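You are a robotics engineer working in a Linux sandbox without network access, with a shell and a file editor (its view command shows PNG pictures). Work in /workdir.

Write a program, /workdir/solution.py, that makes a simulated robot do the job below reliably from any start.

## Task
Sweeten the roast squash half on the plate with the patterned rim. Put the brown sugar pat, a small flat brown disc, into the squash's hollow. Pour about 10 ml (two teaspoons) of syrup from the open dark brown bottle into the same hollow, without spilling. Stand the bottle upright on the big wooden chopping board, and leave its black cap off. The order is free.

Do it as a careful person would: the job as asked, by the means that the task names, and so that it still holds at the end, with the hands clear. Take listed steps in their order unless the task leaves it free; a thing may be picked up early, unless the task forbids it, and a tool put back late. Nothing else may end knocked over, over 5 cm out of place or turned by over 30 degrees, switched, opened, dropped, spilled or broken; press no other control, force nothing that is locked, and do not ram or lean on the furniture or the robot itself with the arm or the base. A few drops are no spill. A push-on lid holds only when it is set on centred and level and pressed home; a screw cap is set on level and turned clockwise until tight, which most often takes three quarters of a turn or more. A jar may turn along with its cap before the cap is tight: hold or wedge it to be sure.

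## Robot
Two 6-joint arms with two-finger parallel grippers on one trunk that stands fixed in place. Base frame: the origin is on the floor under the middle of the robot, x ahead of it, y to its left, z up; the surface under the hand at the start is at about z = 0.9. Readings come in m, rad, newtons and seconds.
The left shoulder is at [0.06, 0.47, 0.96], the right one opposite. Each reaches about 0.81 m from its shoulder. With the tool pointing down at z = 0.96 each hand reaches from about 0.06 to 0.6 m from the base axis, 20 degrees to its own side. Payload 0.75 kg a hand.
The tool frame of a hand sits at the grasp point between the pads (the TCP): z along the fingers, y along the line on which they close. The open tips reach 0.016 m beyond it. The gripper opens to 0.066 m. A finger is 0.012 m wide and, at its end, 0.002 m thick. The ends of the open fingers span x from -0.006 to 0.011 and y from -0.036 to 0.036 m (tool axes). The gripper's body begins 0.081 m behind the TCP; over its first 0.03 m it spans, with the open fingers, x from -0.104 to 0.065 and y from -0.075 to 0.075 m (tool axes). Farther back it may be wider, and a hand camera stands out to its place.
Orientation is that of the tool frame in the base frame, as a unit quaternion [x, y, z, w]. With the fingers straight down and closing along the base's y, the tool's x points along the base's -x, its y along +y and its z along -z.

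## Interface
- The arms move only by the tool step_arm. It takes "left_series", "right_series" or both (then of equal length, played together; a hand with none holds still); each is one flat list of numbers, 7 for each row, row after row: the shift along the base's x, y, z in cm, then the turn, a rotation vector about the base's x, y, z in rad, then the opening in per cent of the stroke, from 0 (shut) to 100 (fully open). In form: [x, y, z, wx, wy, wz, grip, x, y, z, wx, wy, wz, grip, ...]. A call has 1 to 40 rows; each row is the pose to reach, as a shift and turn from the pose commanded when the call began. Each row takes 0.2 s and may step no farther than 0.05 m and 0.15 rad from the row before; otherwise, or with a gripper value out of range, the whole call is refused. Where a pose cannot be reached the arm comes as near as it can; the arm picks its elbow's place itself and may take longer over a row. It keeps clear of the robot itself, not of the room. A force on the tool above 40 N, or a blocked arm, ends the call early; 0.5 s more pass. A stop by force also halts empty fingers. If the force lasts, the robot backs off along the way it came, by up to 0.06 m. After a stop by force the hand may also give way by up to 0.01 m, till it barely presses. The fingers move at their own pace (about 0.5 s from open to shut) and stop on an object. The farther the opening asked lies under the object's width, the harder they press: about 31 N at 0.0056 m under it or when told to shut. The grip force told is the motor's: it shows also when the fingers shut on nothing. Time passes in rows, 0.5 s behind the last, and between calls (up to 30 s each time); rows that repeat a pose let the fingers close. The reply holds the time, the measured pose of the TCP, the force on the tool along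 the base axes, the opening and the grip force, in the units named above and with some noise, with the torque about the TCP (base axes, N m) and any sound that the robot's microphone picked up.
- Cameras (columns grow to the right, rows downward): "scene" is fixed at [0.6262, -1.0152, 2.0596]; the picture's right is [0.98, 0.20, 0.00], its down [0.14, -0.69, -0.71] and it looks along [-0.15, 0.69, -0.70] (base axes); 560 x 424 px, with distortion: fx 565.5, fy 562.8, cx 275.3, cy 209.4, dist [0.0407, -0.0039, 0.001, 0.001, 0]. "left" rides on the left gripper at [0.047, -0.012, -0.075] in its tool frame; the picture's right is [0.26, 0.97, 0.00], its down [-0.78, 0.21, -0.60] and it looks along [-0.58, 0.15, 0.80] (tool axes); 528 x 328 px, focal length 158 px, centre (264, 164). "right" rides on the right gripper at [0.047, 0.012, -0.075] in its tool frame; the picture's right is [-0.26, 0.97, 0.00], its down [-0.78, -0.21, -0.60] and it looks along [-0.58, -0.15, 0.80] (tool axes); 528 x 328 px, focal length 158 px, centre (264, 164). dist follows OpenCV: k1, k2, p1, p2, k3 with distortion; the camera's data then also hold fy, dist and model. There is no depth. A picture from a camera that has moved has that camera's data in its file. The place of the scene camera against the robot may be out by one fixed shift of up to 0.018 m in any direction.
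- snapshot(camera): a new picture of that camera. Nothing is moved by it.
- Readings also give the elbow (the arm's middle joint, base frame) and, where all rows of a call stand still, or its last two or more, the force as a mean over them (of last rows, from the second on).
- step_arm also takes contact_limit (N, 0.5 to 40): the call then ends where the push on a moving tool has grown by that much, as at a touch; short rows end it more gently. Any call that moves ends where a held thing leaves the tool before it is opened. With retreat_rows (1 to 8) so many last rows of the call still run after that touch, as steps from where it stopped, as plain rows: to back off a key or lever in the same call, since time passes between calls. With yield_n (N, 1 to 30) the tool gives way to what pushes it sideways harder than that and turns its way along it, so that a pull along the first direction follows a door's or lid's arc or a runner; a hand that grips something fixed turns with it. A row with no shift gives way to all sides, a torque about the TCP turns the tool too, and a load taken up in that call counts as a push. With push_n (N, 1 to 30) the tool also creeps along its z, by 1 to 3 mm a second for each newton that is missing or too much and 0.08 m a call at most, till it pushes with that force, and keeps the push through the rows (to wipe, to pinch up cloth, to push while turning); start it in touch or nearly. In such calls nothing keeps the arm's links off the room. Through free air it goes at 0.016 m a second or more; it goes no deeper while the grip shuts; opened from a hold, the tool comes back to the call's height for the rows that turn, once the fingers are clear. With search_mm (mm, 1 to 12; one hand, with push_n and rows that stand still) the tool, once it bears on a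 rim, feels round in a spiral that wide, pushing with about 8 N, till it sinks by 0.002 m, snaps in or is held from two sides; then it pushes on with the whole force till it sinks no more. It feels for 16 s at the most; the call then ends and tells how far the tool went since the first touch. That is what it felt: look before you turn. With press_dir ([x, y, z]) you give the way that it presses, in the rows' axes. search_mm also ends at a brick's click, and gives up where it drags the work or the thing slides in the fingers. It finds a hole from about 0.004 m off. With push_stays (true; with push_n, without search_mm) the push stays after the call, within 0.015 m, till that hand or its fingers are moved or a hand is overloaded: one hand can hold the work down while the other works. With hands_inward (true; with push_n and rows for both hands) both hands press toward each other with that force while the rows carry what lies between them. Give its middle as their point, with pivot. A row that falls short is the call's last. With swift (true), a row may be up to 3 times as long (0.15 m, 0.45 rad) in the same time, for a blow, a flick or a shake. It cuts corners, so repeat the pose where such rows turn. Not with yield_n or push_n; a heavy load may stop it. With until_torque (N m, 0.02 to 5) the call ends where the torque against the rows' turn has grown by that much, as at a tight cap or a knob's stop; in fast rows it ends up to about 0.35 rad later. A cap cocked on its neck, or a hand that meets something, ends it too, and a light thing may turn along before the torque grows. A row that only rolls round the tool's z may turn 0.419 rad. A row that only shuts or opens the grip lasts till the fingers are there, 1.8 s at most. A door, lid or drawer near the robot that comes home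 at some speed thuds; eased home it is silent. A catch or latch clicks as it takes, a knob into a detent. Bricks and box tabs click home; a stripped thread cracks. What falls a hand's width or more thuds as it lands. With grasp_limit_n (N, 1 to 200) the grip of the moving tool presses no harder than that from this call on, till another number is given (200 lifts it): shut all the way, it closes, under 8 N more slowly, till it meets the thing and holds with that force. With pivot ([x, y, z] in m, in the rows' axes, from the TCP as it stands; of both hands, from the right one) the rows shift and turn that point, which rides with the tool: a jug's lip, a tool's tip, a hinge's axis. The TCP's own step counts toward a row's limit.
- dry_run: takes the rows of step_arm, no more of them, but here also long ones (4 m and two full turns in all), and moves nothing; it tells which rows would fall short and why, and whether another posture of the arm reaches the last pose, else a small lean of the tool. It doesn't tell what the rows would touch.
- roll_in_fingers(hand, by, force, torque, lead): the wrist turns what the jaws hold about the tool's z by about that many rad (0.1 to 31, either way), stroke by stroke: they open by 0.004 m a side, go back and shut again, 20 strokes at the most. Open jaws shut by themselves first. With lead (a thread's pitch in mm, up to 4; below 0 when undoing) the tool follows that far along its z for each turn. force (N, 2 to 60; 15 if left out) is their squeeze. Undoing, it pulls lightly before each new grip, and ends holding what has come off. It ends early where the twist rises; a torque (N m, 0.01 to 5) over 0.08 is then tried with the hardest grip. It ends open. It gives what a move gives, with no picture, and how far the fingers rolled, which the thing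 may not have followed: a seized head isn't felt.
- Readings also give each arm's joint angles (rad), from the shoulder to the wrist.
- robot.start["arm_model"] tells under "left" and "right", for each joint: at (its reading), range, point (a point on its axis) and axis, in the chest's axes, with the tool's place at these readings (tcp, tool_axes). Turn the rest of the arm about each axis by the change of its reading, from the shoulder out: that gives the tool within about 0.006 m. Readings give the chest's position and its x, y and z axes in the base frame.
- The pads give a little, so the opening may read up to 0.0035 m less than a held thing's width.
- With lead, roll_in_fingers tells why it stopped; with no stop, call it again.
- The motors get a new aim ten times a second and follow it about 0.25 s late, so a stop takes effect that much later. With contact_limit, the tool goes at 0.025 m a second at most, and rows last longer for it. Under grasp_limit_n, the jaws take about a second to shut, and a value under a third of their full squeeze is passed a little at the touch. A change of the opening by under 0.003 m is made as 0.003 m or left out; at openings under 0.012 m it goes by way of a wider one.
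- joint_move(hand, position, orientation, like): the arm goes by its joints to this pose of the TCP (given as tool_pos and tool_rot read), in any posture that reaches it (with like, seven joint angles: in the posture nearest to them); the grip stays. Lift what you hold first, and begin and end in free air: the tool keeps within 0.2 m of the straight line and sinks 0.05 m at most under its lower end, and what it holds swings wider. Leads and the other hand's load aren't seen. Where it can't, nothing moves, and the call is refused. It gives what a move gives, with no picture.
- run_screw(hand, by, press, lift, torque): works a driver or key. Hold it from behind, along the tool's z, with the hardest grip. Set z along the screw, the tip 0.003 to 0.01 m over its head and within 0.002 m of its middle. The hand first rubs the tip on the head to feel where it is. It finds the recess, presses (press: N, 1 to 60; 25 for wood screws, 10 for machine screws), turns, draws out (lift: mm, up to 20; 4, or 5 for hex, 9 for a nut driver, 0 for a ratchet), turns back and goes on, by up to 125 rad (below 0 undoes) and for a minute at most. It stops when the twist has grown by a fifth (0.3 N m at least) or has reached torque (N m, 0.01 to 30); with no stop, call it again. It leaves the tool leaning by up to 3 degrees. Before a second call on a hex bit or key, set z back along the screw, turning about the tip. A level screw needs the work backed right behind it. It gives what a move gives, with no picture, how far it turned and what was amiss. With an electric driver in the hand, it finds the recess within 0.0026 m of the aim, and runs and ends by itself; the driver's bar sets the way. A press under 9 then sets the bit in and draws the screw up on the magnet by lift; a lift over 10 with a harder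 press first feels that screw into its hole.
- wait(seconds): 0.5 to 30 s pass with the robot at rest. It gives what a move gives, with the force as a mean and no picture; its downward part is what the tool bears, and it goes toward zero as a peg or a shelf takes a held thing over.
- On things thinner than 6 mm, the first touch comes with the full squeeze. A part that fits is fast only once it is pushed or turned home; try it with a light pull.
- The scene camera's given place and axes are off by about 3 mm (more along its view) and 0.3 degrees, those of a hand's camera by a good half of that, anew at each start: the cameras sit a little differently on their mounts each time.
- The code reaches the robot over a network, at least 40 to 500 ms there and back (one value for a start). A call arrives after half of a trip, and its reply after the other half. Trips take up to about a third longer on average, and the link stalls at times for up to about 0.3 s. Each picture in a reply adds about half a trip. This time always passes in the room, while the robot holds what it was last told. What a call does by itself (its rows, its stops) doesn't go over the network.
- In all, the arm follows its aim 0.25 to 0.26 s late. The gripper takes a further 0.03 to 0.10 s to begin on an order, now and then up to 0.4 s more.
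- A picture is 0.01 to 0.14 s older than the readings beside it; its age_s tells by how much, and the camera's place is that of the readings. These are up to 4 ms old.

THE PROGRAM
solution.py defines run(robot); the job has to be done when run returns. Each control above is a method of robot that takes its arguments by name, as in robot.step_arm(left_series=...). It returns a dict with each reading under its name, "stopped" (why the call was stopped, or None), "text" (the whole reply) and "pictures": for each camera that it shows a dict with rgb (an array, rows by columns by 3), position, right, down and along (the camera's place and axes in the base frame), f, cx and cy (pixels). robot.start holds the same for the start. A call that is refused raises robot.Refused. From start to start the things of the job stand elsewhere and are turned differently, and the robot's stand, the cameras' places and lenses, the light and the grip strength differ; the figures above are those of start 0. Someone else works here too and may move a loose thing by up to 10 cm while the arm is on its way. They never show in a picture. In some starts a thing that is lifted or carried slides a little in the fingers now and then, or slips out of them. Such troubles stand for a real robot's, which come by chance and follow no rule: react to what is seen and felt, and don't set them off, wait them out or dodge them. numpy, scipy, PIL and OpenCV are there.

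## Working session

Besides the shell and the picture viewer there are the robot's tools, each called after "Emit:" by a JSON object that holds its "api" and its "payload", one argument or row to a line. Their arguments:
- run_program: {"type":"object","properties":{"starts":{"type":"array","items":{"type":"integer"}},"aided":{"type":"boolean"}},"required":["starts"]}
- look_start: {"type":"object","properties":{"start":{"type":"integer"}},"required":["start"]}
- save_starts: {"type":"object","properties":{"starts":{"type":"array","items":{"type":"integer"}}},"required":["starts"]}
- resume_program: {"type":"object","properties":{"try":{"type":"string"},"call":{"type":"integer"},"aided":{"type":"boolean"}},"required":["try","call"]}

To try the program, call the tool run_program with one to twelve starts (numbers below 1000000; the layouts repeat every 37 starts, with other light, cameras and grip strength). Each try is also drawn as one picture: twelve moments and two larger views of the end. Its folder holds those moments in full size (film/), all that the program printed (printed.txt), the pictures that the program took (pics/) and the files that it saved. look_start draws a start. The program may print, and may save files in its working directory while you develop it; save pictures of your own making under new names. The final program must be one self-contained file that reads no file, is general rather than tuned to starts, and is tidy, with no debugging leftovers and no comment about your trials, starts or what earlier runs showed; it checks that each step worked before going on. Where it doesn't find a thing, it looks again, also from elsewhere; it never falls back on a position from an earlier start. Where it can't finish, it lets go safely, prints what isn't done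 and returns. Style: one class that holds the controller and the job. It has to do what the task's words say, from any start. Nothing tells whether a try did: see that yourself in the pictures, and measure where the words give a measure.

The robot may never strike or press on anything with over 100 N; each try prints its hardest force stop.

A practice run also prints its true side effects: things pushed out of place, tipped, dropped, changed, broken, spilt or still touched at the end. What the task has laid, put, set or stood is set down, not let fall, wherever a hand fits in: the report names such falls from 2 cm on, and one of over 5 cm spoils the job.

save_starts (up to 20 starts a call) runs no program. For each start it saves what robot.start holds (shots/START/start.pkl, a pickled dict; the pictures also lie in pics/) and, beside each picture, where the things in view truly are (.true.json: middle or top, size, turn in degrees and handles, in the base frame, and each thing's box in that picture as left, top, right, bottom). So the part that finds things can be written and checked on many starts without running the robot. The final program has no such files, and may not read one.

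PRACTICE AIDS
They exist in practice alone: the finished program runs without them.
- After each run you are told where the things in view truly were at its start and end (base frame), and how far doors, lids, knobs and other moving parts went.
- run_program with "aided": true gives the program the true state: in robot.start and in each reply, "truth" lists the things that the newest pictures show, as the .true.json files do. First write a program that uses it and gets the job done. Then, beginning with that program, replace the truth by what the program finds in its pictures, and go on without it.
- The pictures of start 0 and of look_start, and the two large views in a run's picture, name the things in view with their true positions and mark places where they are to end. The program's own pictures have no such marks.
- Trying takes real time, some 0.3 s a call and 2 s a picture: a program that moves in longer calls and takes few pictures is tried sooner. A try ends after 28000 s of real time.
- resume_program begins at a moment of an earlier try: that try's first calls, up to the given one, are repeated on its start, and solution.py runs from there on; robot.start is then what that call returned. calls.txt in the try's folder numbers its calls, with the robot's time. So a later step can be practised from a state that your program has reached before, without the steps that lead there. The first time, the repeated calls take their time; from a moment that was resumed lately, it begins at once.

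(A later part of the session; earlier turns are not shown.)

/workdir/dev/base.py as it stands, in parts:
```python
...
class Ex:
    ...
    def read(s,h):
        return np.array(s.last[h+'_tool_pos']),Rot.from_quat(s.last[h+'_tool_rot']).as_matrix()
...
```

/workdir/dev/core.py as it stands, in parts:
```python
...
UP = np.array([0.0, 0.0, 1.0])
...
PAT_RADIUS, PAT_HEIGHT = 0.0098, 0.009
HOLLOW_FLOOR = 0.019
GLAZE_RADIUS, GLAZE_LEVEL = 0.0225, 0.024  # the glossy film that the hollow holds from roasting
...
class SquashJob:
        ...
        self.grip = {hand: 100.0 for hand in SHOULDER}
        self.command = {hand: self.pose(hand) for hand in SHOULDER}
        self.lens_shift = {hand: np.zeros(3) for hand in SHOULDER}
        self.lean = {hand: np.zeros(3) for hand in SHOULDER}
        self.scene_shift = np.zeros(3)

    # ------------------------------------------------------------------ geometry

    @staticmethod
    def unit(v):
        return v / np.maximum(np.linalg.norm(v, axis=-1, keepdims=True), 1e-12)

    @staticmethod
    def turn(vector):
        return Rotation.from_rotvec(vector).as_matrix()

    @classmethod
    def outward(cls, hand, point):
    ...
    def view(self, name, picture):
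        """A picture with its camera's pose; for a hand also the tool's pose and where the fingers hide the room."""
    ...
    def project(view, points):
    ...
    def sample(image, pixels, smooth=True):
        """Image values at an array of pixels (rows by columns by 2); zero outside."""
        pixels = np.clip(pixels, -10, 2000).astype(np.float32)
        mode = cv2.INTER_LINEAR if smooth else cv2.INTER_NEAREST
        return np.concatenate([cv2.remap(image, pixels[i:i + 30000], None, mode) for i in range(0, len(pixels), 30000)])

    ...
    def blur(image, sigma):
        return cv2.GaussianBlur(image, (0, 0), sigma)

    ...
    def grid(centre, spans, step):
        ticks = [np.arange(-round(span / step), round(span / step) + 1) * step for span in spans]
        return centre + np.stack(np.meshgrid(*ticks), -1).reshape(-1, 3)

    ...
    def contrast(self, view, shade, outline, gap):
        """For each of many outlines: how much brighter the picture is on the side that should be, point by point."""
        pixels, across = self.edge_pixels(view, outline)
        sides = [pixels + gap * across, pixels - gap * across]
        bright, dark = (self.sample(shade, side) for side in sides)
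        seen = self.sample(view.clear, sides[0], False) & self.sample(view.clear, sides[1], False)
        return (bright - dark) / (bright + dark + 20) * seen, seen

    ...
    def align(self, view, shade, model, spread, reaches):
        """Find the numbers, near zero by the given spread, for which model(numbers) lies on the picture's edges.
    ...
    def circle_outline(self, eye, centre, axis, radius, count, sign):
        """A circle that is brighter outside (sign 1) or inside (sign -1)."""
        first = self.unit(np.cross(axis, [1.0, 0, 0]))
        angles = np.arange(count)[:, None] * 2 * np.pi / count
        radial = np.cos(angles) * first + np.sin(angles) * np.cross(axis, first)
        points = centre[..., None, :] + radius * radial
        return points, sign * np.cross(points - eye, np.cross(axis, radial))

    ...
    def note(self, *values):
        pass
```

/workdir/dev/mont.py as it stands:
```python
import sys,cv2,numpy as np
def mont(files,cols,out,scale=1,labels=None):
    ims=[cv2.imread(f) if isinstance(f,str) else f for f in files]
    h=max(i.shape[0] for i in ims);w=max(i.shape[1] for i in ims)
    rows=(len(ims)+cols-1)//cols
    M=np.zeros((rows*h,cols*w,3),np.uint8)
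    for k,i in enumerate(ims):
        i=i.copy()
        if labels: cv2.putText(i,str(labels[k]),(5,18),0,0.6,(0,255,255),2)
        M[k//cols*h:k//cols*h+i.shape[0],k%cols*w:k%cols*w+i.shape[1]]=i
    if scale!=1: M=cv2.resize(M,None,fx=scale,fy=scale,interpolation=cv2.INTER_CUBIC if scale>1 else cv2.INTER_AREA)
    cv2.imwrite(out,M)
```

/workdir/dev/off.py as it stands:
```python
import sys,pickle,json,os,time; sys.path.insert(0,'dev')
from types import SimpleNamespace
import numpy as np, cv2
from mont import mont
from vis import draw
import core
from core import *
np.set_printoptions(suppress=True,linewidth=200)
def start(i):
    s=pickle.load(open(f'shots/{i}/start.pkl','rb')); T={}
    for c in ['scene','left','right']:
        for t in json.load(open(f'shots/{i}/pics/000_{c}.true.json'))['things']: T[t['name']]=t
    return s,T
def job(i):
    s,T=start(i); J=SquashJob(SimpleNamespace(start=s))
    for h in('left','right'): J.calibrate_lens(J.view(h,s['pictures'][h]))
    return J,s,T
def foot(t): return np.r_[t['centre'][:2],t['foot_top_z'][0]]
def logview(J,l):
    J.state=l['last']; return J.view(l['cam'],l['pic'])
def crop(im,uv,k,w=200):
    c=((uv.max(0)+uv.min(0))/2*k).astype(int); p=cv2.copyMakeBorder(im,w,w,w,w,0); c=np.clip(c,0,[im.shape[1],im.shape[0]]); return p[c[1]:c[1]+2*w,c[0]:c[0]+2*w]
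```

View /workdir/dev/m0.png

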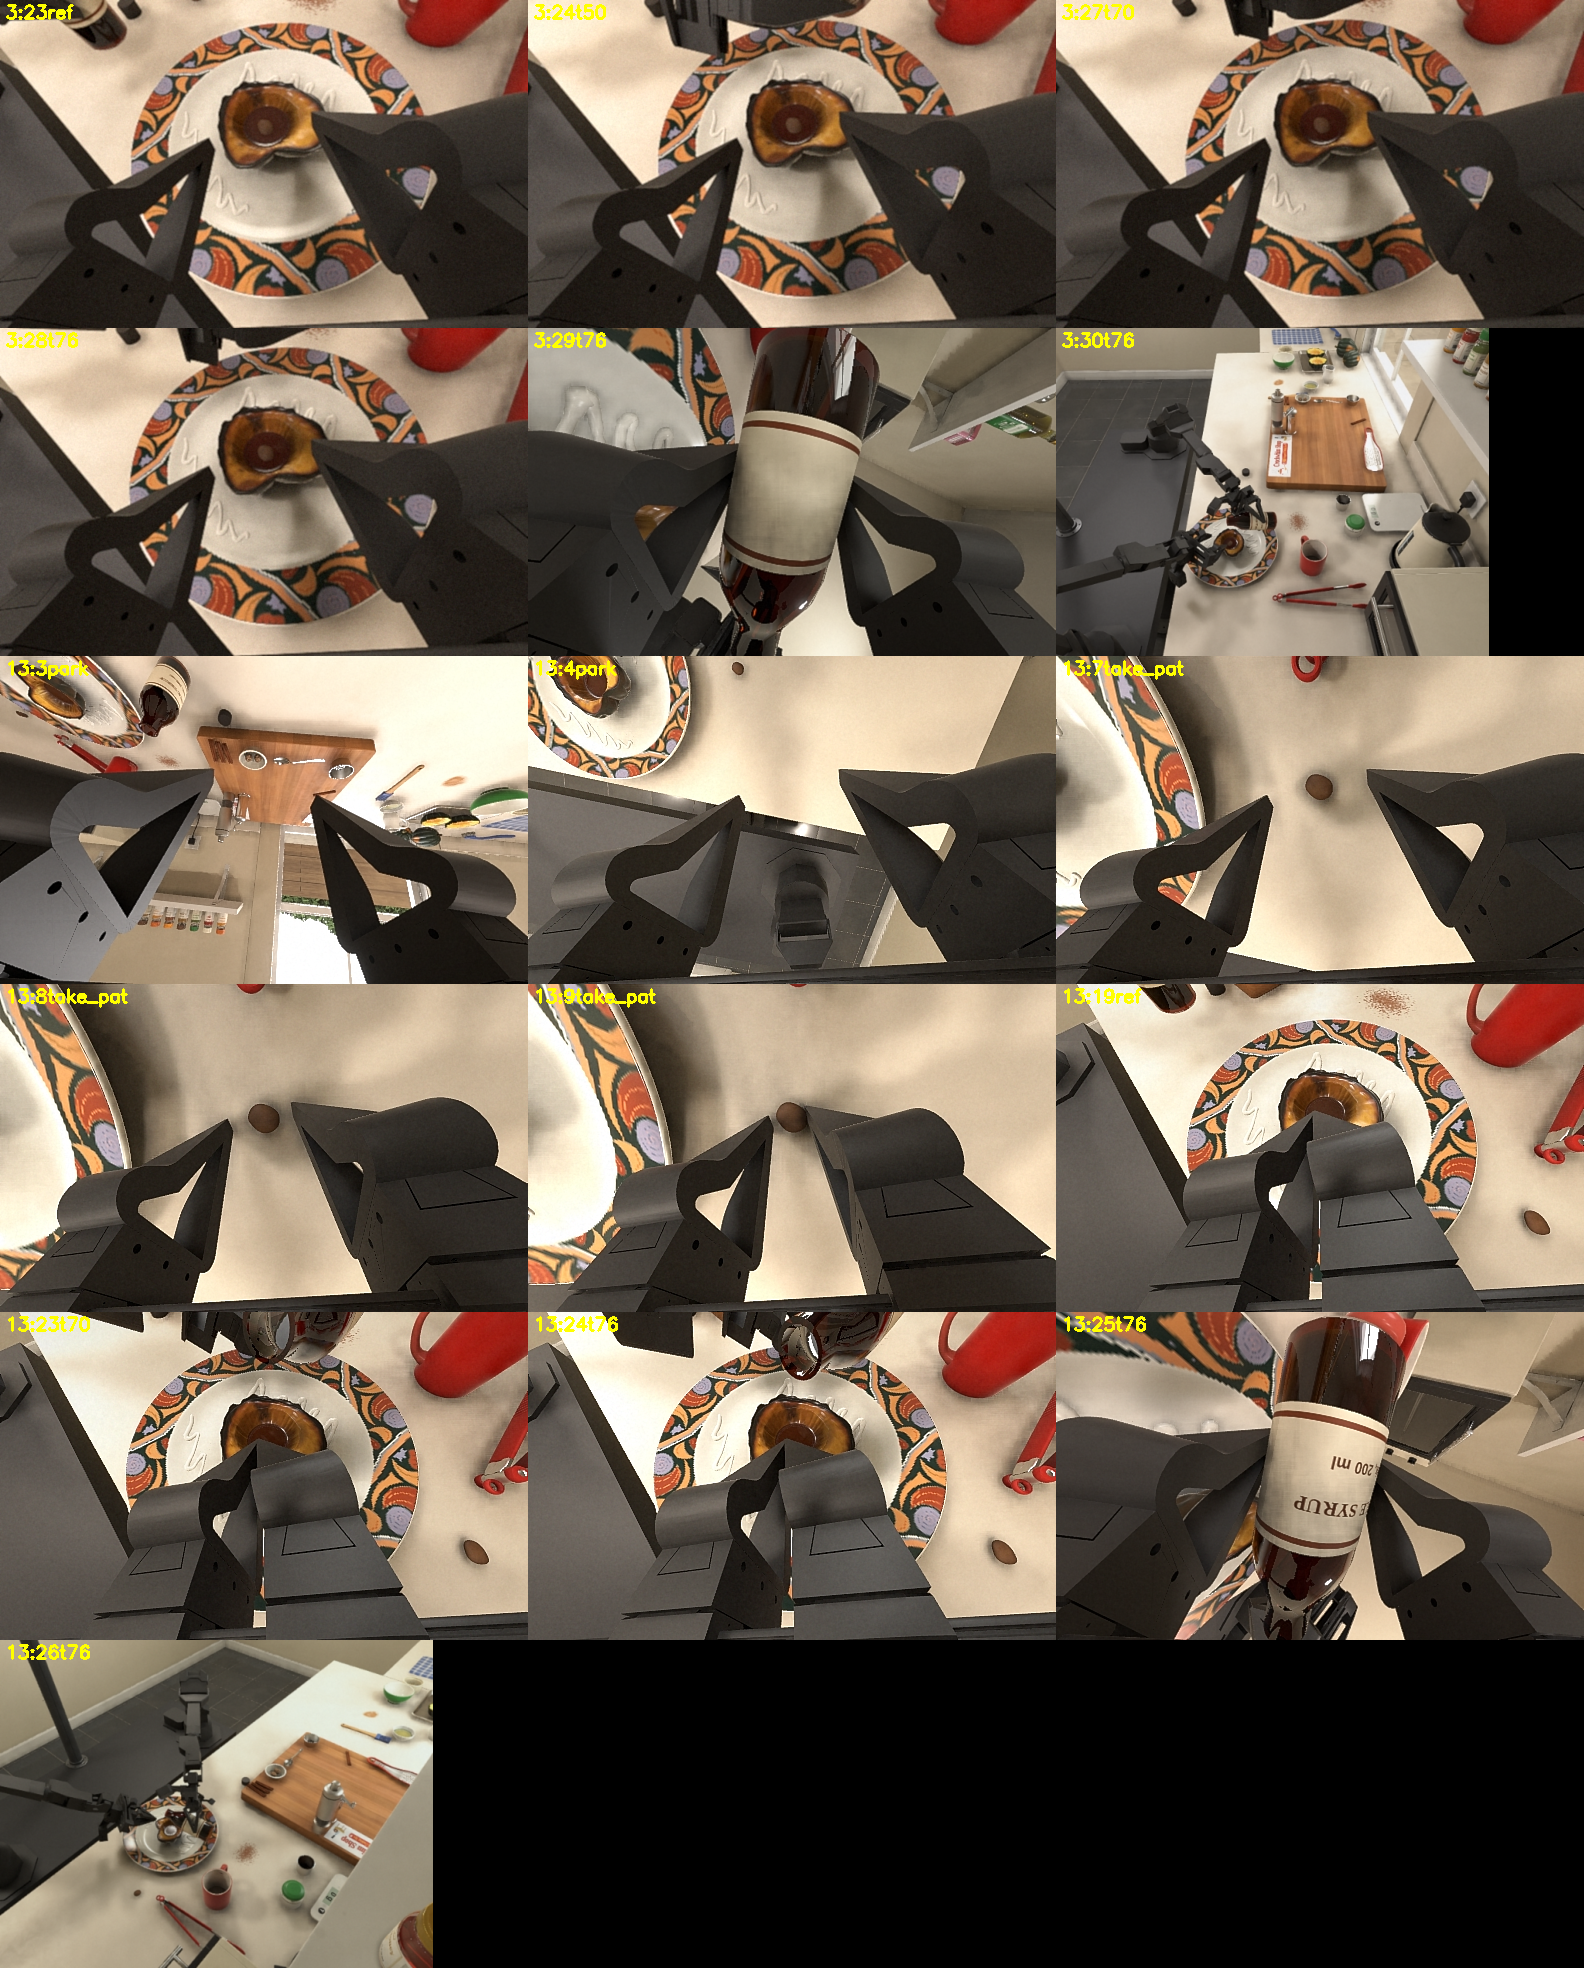

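```bash
cd /workdir; python3 - <<'EOF'
s=open('dev/core.py').read()
i=s.index("    @staticmethod\n    def bottle_shade")
s=s[:i]+'''    def find_discs(self, view, shade, near, span, radius, count):
        """The places in a level square that look most like a dark disc of this radius, best first."""
        places = self.grid(near, (span, span, 0), radius / 4)
        gap = 0.4 * radius * view.focal[0] / np.linalg.norm(places - view.eye, axis=1)
        score, seen = self.contrast(view, self.blur(shade, gap.max() / 3), self.circle_outline(view.eye, places, UP, radius, 16, 1),
                                    gap[:, None, None])
        score = np.minimum(score, 0.25).sum(1) / np.maximum(seen.sum(1), 10)
        for _ in range(count):
            best = np.argmax(score)
            yield places[best], score[best]
            score[np.linalg.norm(places - places[best], axis=1) < 2 * radius] = -np.inf

    def fit_disc(self, view, shade, centre, radius, spread, reaches):
        """Fit a level, dark disc's place and radius; reaches are in metres."""
        scale = view.focal[0] / np.linalg.norm(centre - view.eye)
        numbers, share, hits = self.align(
            view, shade, lambda n: self.circle_outline(view.eye, centre + [n[0], n[1], 0], UP, radius + n[2], 48, 1),
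            [0.005, 0.005, spread], np.maximum(np.array(reaches) * scale, 2))
        return SimpleNamespace(centre=centre + [*numbers[:2], 0], radius=radius + numbers[2], share=share, hits=hits)

    def colours(self, view, centre, radius):
        """The picture's colours at the visible points of a level circle."""
        pixels = self.project(view, self.circle_outline(view.eye, centre, UP, radius, 24, 1)[0])[None]
        return self.sample(view.rgb, pixels)[self.sample(view.clear, pixels, False) > 0]

    def find_pat(self, view, near, span):
        """The middle of the pat's underside, or None: a small brown spot with paler things all round it."""
        soft = self.blur(view.rgb, 0.7) + 10
        shade = 250 * np.minimum(soft[..., 2] / soft[..., 0], 1)
        for centre, score in self.find_discs(view, shade, near + PAT_HEIGHT / 2 * UP, span, PAT_RADIUS, 6):
            inside, around = self.colours(view, centre, 0.4 * PAT_RADIUS), self.colours(view, centre, 2.2 * PAT_RADIUS)
            if len(inside) < 12 or len(around) < 8:
                continue
            around = around[around[:, 1] >= np.median(around[:, 1])]
            red, green, blue = np.log((inside.mean(0) + 5) / (around.mean(0) + 5))
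            found = self.fit_disc(view, shade, centre, PAT_RADIUS, 0.001, (0.004, 0.002))
            self.note("disc", centre, score, green, red - green, red - blue, found.share, found.radius)
            if score > 0.1 and -2.2 < green < -0.4 and 0.12 < red - green < min(0.8 * (red - blue), 0.75) and found.share > 0.5:
                return found.centre - PAT_HEIGHT / 2 * UP
        return None

    def flesh_shade(self, view):
        """How yellow the picture is: the squash's flesh is bright in this, glaze and syrup are dark."""
        return 3 * np.maximum(view.rgb[..., 1] - view.rgb[..., 2], 0)

    def find_hollow(self, view, near, span):
        """The middle of the hollow's floor, or None."""
        shade = self.flesh_shade(view)
        rise = (GLAZE_LEVEL - HOLLOW_FLOOR) * UP
        for centre, score in self.find_discs(view, shade, near + rise, span, 1.15 * GLAZE_RADIUS, 1):
            found = self.fit_disc(view, shade, centre, 1.08 * GLAZE_RADIUS, 0.002, (0.007, 0.004, 0.002))
            self.note("hollow", found.centre, score, found.share, found.hits, found.radius)
            if score > 0.12 and found.hits > 10:
                return found.centre - rise
        return None

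'''+s[i:]
open('dev/core.py','w').write(s)
EOF
cat >> dev/off.py <<'EOF'
def pr(*a): print('    ',*[x if isinstance(x,str) else np.round(x,4) for x in a])
def tr(l,name):
    for t in l['truth'] or []:
        if t['name']==name: return t
def loadlog(run): return pickle.load(open(f'runs/{run}/log.pkl','rb'))
def restore(J,l):
    for k,v in pickle.loads(l['mem']).items():
        if k!='tag': setattr(J,k,v)
    return logview(J,l)
EOF
cat > dev/pat1.py <<'EOF'
from off import *
for i in range(20):
    J,s,T=job(i); p=np.r_[T['brown sugar pat']['centre'][:2],0.9]
    for c in('scene','right'):
        v=J.view(c,s['pictures'][c]); N=[]; J.note=lambda *a:N.append(a)
        vis=J.sample(v.clear,J.project(v,p[None,None]),False)[0,0]
        t=time.time(); f=J.find_pat(v,np.array([0.42,-0.3,0.9]),0.27)
        print(i,c,vis,None if f is None else ((f-p)*1e3).round(0)[:2],round(time.time()-t,2),len(N),*[np.round(x,3) for x in (N[-1] if f is not None else N[0] if N else [0])[1:]])
EOF
python3 dev/pat1.py
```

```text
0 scene 1 None 0.82 6 [ 0.687 -0.244  0.904] 0.214 -1.777 1.196 1.45 0.521 0.009
0 right 1 [ 14. 239.] 0.46 2 [ 0.293 -0.165  0.904] 0.166 -0.631 0.594 0.92 0.729 0.011
1 scene 1 [157. 127.] 0.47 1 [ 0.442 -0.207  0.904] 0.225 -0.745 0.614 0.998 0.688 0.011
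1 right 1 [ 17. 271.] 0.38 2 [ 0.3   -0.062  0.904] 0.176 -0.782 0.627 0.919 0.729 0.01
2 scene 1 None 0.69 6 [ 0.623 -0.251  0.904] 0.206 -1.189 0.998 1.101 0.646 0.009
2 right 1 [ 93. 159.] 0.39 1 [ 0.373 -0.178  0.904] 0.155 -0.66 0.559 0.792 0.708 0.01
3 scene 1 [ 26. 181.] 0.48 2 [ 0.283 -0.195  0.904] 0.173 -0.815 0.61 0.9 0.667 0.011
3 right 1 [ 34. 286.] 0.44 3 [ 0.29  -0.089  0.904] 0.162 -0.703 0.574 0.862 0.667 0.011
4 scene 1 [92. 69.] 0.5 2 [ 0.449 -0.263  0.904] 0.189 -0.648 0.575 0.863 0.812 0.01
4 right 1 [-56. 220.] 0.4 1 [ 0.302 -0.114  0.904] 0.185 -0.678 0.557 0.81 0.833 0.01
5 scene 1 [ 87. 258.] 0.49 2 [ 0.533 -0.089  0.904] 0.173 -0.543 0.504 0.762 0.688 0.011
5 right 0 [ 37. 170.] 0.45 3 [ 0.484 -0.178  0.904] 0.17 -0.719 0.612 0.959 0.729 0.011
6 scene 1 [122. 179.] 0.62 5 [ 0.479 -0.217  0.904] 0.178 -0.56 0.547 0.799 0.792 0.011
6 right 1 [-84. 359.] 0.52 1 [ 0.271 -0.038  0.904] 0.177 -0.735 0.587 0.857 0.75 0.01
7 scene 1 [ 46. 214.] 0.56 4 [ 0.449 -0.155  0.904] 0.175 -0.607 0.527 0.775 0.646 0.011
7 right 0 [-116.  264.] 0.4 1 [ 0.285 -0.106  0.904] 0.181 -0.733 0.576 0.787 0.792 0.01
8 scene 1 [192. 153.] 0.44 1 [ 0.449 -0.136  0.904] 0.223 -0.861 0.586 0.937 0.792 0.011
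8 right 1 [210. 108.] 0.39 1 [ 0.467 -0.182  0.904] 0.175 -0.77 0.606 0.889 0.708 0.011
9 scene 1 [ 77. 155.] 0.66 3 [ 0.442 -0.192  0.904] 0.206 -0.793 0.491 0.826 0.917 0.01
9 right 1 [-90. 303.] 0.41 1 [ 0.275 -0.045  0.904] 0.175 -0.698 0.549 0.8 0.667 0.01
10 scene 1 [-51.  76.] 0.51 2 [ 0.444 -0.178  0.904] 0.189 -0.623 0.571 0.861 0.708 0.01
10 right 1 [-230.  155.] 0.39 1 [ 0.268 -0.099  0.904] 0.178 -0.622 0.538 0.776 0.792 0.01
11 scene 1 [-67. 185.] 0.51 2 [ 0.263 -0.141  0.904] 0.174 -0.871 0.651 0.939 0.812 0.01
11 right 1 [-60. 269.] 0.41 1 [ 0.271 -0.057  0.904] 0.178 -0.74 0.581 0.85 0.75 0.01
12 scene 1 [191. 100.] 0.49 1 [ 0.476 -0.163  0.904] 0.177 -0.447 0.53 0.775 0.812 0.011
12 right 1 [18. 94.] 0.38 1 [ 0.302 -0.168  0.904] 0.149 -0.549 0.27 0.599 0.646 0.01
13 scene 1 [ 13. 153.] 0.51 2 [ 0.498 -0.111  0.904] 0.166 -0.402 0.254 0.556 0.812 0.01
13 right 1 [-11.  83.] 0.39 1 [ 0.474 -0.185  0.904] 0.179 -0.728 0.569 0.808 0.729 0.011
14 scene 1 [106. 208.] 0.44 1 [ 0.471 -0.126  0.904] 0.175 -0.464 0.515 0.76 0.75 0.011
14 right 1 [-70. 297.] 0.44 2 [ 0.295 -0.038  0.904] 0.172 -0.675 0.58 0.865 0.729 0.01
15 scene 1 None 0.71 6 [ 0.643 -0.116  0.904] 0.205 -0.831 0.669 0.741 0.958 0.009
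15 right 1 [-36. 330.] 0.53 2 [ 0.278 -0.114  0.904] 0.163 -0.785 0.615 0.907 0.646 0.011
16 scene 1 [-21. 130.] 0.62 6 [ 0.444 -0.158  0.904] 0.202 -0.707 0.528 0.82 0.771 0.011
16 right 0 [-88. 138.] 0.39 1 [ 0.376 -0.151  0.904] 0.145 -0.519 0.524 0.711 0.75 0.011
17 scene 1 [145. 203.] 0.44 1 [ 0.467 -0.114  0.904] 0.18 -0.594 0.544 0.847 0.708 0.011
17 right 1 [-47. 257.] 0.44 2 [ 0.275 -0.062  0.904] 0.191 -0.699 0.594 0.823 0.729 0.01
18 scene 1 None 0.69 6 [ 0.594 -0.349  0.904] 0.213 -1.212 1.062 1.223 0.438 0.01
18 right 0 [-186.  358.] 0.42 1 [ 0.275 -0.082  0.904] 0.185 -0.664 0.505 0.717 0.646 0.01
19 scene 1 [ 84. 183.] 0.59 2 [ 0.386 -0.138  0.904] 0.195 -0.722 0.501 0.736 0.708 0.011
19 right 1 [-16. 205.] 0.54 3 [ 0.288 -0.119  0.904] 0.165 -0.719 0.621 0.929 0.646 0.01
```

```bash
cd /workdir; cat > dev/pat2.py <<'EOF'
from off import *
ims=[];lab=[]
def rect(J,v,p):
    g=J.grid(p+0.0045*UP,(0.05,0.05,0),0.001).reshape(101,101,3); im=J.sample(v.rgb,J.project(v,g))
    ims.append(cv2.resize(im.astype(np.uint8)[::-1,:,::-1],None,fx=1.5,fy=1.5))
    c=J.blur(im,2); r=(c[...,0]+5)/(c[...,2]+5); d=r[30:71,30:71]; y,x=np.unravel_index(np.argmax(d),d.shape); col=c[y+30,x+30]
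    ar=np.median(im[im[...,1]>np.percentile(im[...,1],60)],0)
    return col.round(),ar.round(),np.log((col+5)/(ar+5)).round(2)
for i in range(20):
    J,s,T=job(i); p=np.r_[T['brown sugar pat']['centre'][:2],0.9]
    for c in('scene','right'):
        v=J.view(c,s['pictures'][c]); print(i,c,*rect(J,v,p)); lab.append(f'{i}{c[0]}')
for run,st in(('011_start3',3),('011_start13',13)):
    J,s,T=job(st); p=np.r_[T['brown sugar pat']['centre'][:2],0.9]
    for l in loadlog(run)[4:9]:
        print(run,l['tag'],*rect(J,restore(J,l),p)); lab.append(l['tag'])
mont(ims,10,'dev/m0.png',labels=lab)
EOF
python3 dev/pat2.py
```

```text
0 scene [83. 55. 37.] [209. 185. 161.] [-0.89 -1.15 -1.39]
0 right [114.  77.  53.] [225. 200. 172.] [-0.66 -0.92 -1.12]
1 scene [73. 49. 30.] [230. 207. 174.] [-1.1  -1.37 -1.63]
1 right [137.  94.  68.] [244. 213. 183.] [-0.56 -0.79 -0.94]
2 scene [63. 45. 31.] [189. 176. 157.] [-1.04 -1.29 -1.52]
2 right [100.  70.  51.] [254. 249. 231.] [-0.9  -1.21 -1.45]
3 scene [91. 64. 44.] [210. 194. 174.] [-0.81 -1.07 -1.3 ]
3 right [120.  81.  55.] [241. 215. 184.] [-0.68 -0.94 -1.15]
4 scene [76. 51. 33.] [205. 187. 164.] [-0.95 -1.24 -1.5 ]
4 right [60. 53. 42.] [224. 205. 179.] [-1.26 -1.29 -1.36]
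5 scene [84. 56. 38.] [216. 193. 172.] [-0.91 -1.18 -1.42]
5 right [21. 16. 12.] [51. 48. 45.] [-0.77 -0.9  -1.07]
6 scene [89. 60. 37.] [225. 205. 177.] [-0.89 -1.18 -1.48]
6 right [94. 63. 41.] [197. 173. 147.] [-0.71 -0.96 -1.19]
7 scene [101.  65.  45.] [238. 200. 168.] [-0.82 -1.07 -1.25]
7 right [67. 57. 48.] [221. 203. 179.] [-1.15 -1.2  -1.25]
8 scene [75. 52. 36.] [223. 202. 177.] [-1.04 -1.29 -1.49]
8 right [113.  72.  45.] [237. 206. 175.] [-0.71 -1.01 -1.27]
9 scene [84. 58. 38.] [236. 213. 180.] [-1.   -1.24 -1.45]
9 right [109.  71.  44.] [233. 206. 172.] [-0.74 -1.02 -1.28]
10 scene [78. 52. 35.] [188. 167. 147.] [-0.84 -1.1  -1.33]
10 right [176. 152. 131.] [192. 178. 156.] [-0.08 -0.15 -0.17]
11 scene [106.  76.  57.] [211. 197. 181.] [-0.67 -0.92 -1.1 ]
11 right [90. 65. 46.] [193. 184. 166.] [-0.73 -0.98 -1.21]
12 scene [101.  72.  48.] [219. 205. 176.] [-0.75 -1.   -1.23]
12 right [173. 150. 128.] [236. 218. 188.] [-0.3  -0.36 -0.37]
13 scene [68. 47. 30.] [179. 166. 140.] [-0.93 -1.18 -1.42]
13 right [89. 60. 36.] [223. 199. 169.] [-0.89 -1.15 -1.45]
14 scene [105.  74.  53.] [221. 205. 186.] [-0.72 -0.97 -1.19]
14 right [118.  86.  65.] [230. 217. 197.] [-0.65 -0.89 -1.06]
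15 scene [102.  75.  53.] [207. 194. 172.] [-0.69 -0.92 -1.11]
15 right [102.  64.  40.] [219. 180. 145.] [-0.74 -0.99 -1.2 ]
16 scene [82. 58. 41.] [207. 192. 170.] [-0.89 -1.14 -1.34]
16 right [41. 37. 30.] [58. 53. 46.] [-0.3  -0.33 -0.38]
17 scene [91. 59. 39.] [230. 204. 174.] [-0.89 -1.18 -1.41]
17 right [120.  75.  44.] [255. 218. 178.] [-0.73 -1.03 -1.32]
18 scene [79. 51. 31.] [221. 194. 164.] [-0.99 -1.27 -1.55]
18 right [13. 10.  6.] [64. 59. 54.] [-1.34 -1.44 -1.65]
19 scene [89. 63. 45.] [229. 214. 194.] [-0.91 -1.18 -1.38]
19 right [119.  81.  56.] [234. 213. 189.] [-0.65 -0.93 -1.16]
011_start3 4park [104.  70.  47.] [228. 200. 171.] [-0.76 -1.   -1.22]
011_start3 5take_pat [102.  68.  43.] [231. 204. 174.] [-0.79 -1.05 -1.32]
011_start3 6take_pat [90. 58. 35.] [209. 184. 156.] [-0.82 -1.09 -1.38]
011_start3 7take_pat [70. 44. 26.] [198. 173. 147.] [-0.99 -1.3  -1.6 ]
011_start3 8take_pat [57. 35. 20.] [192. 169. 143.] [-1.16 -1.46 -1.77]
011_start13 4park [89. 60. 38.] [221. 198. 170.] [-0.87 -1.14 -1.39]
011_start13 5take_pat [96. 65. 41.] [237. 213. 182.] [-0.87 -1.14 -1.4 ]
011_start13 6take_pat [84. 55. 35.] [221. 199. 170.] [-0.93 -1.22 -1.48]
011_start13 7take_pat [88. 59. 37.] [216. 193. 165.] [-0.86 -1.13 -1.41]
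011_start13 8take_pat [72. 49. 32.] [197. 177. 151.] [-0.96 -1.21 -1.45]
```

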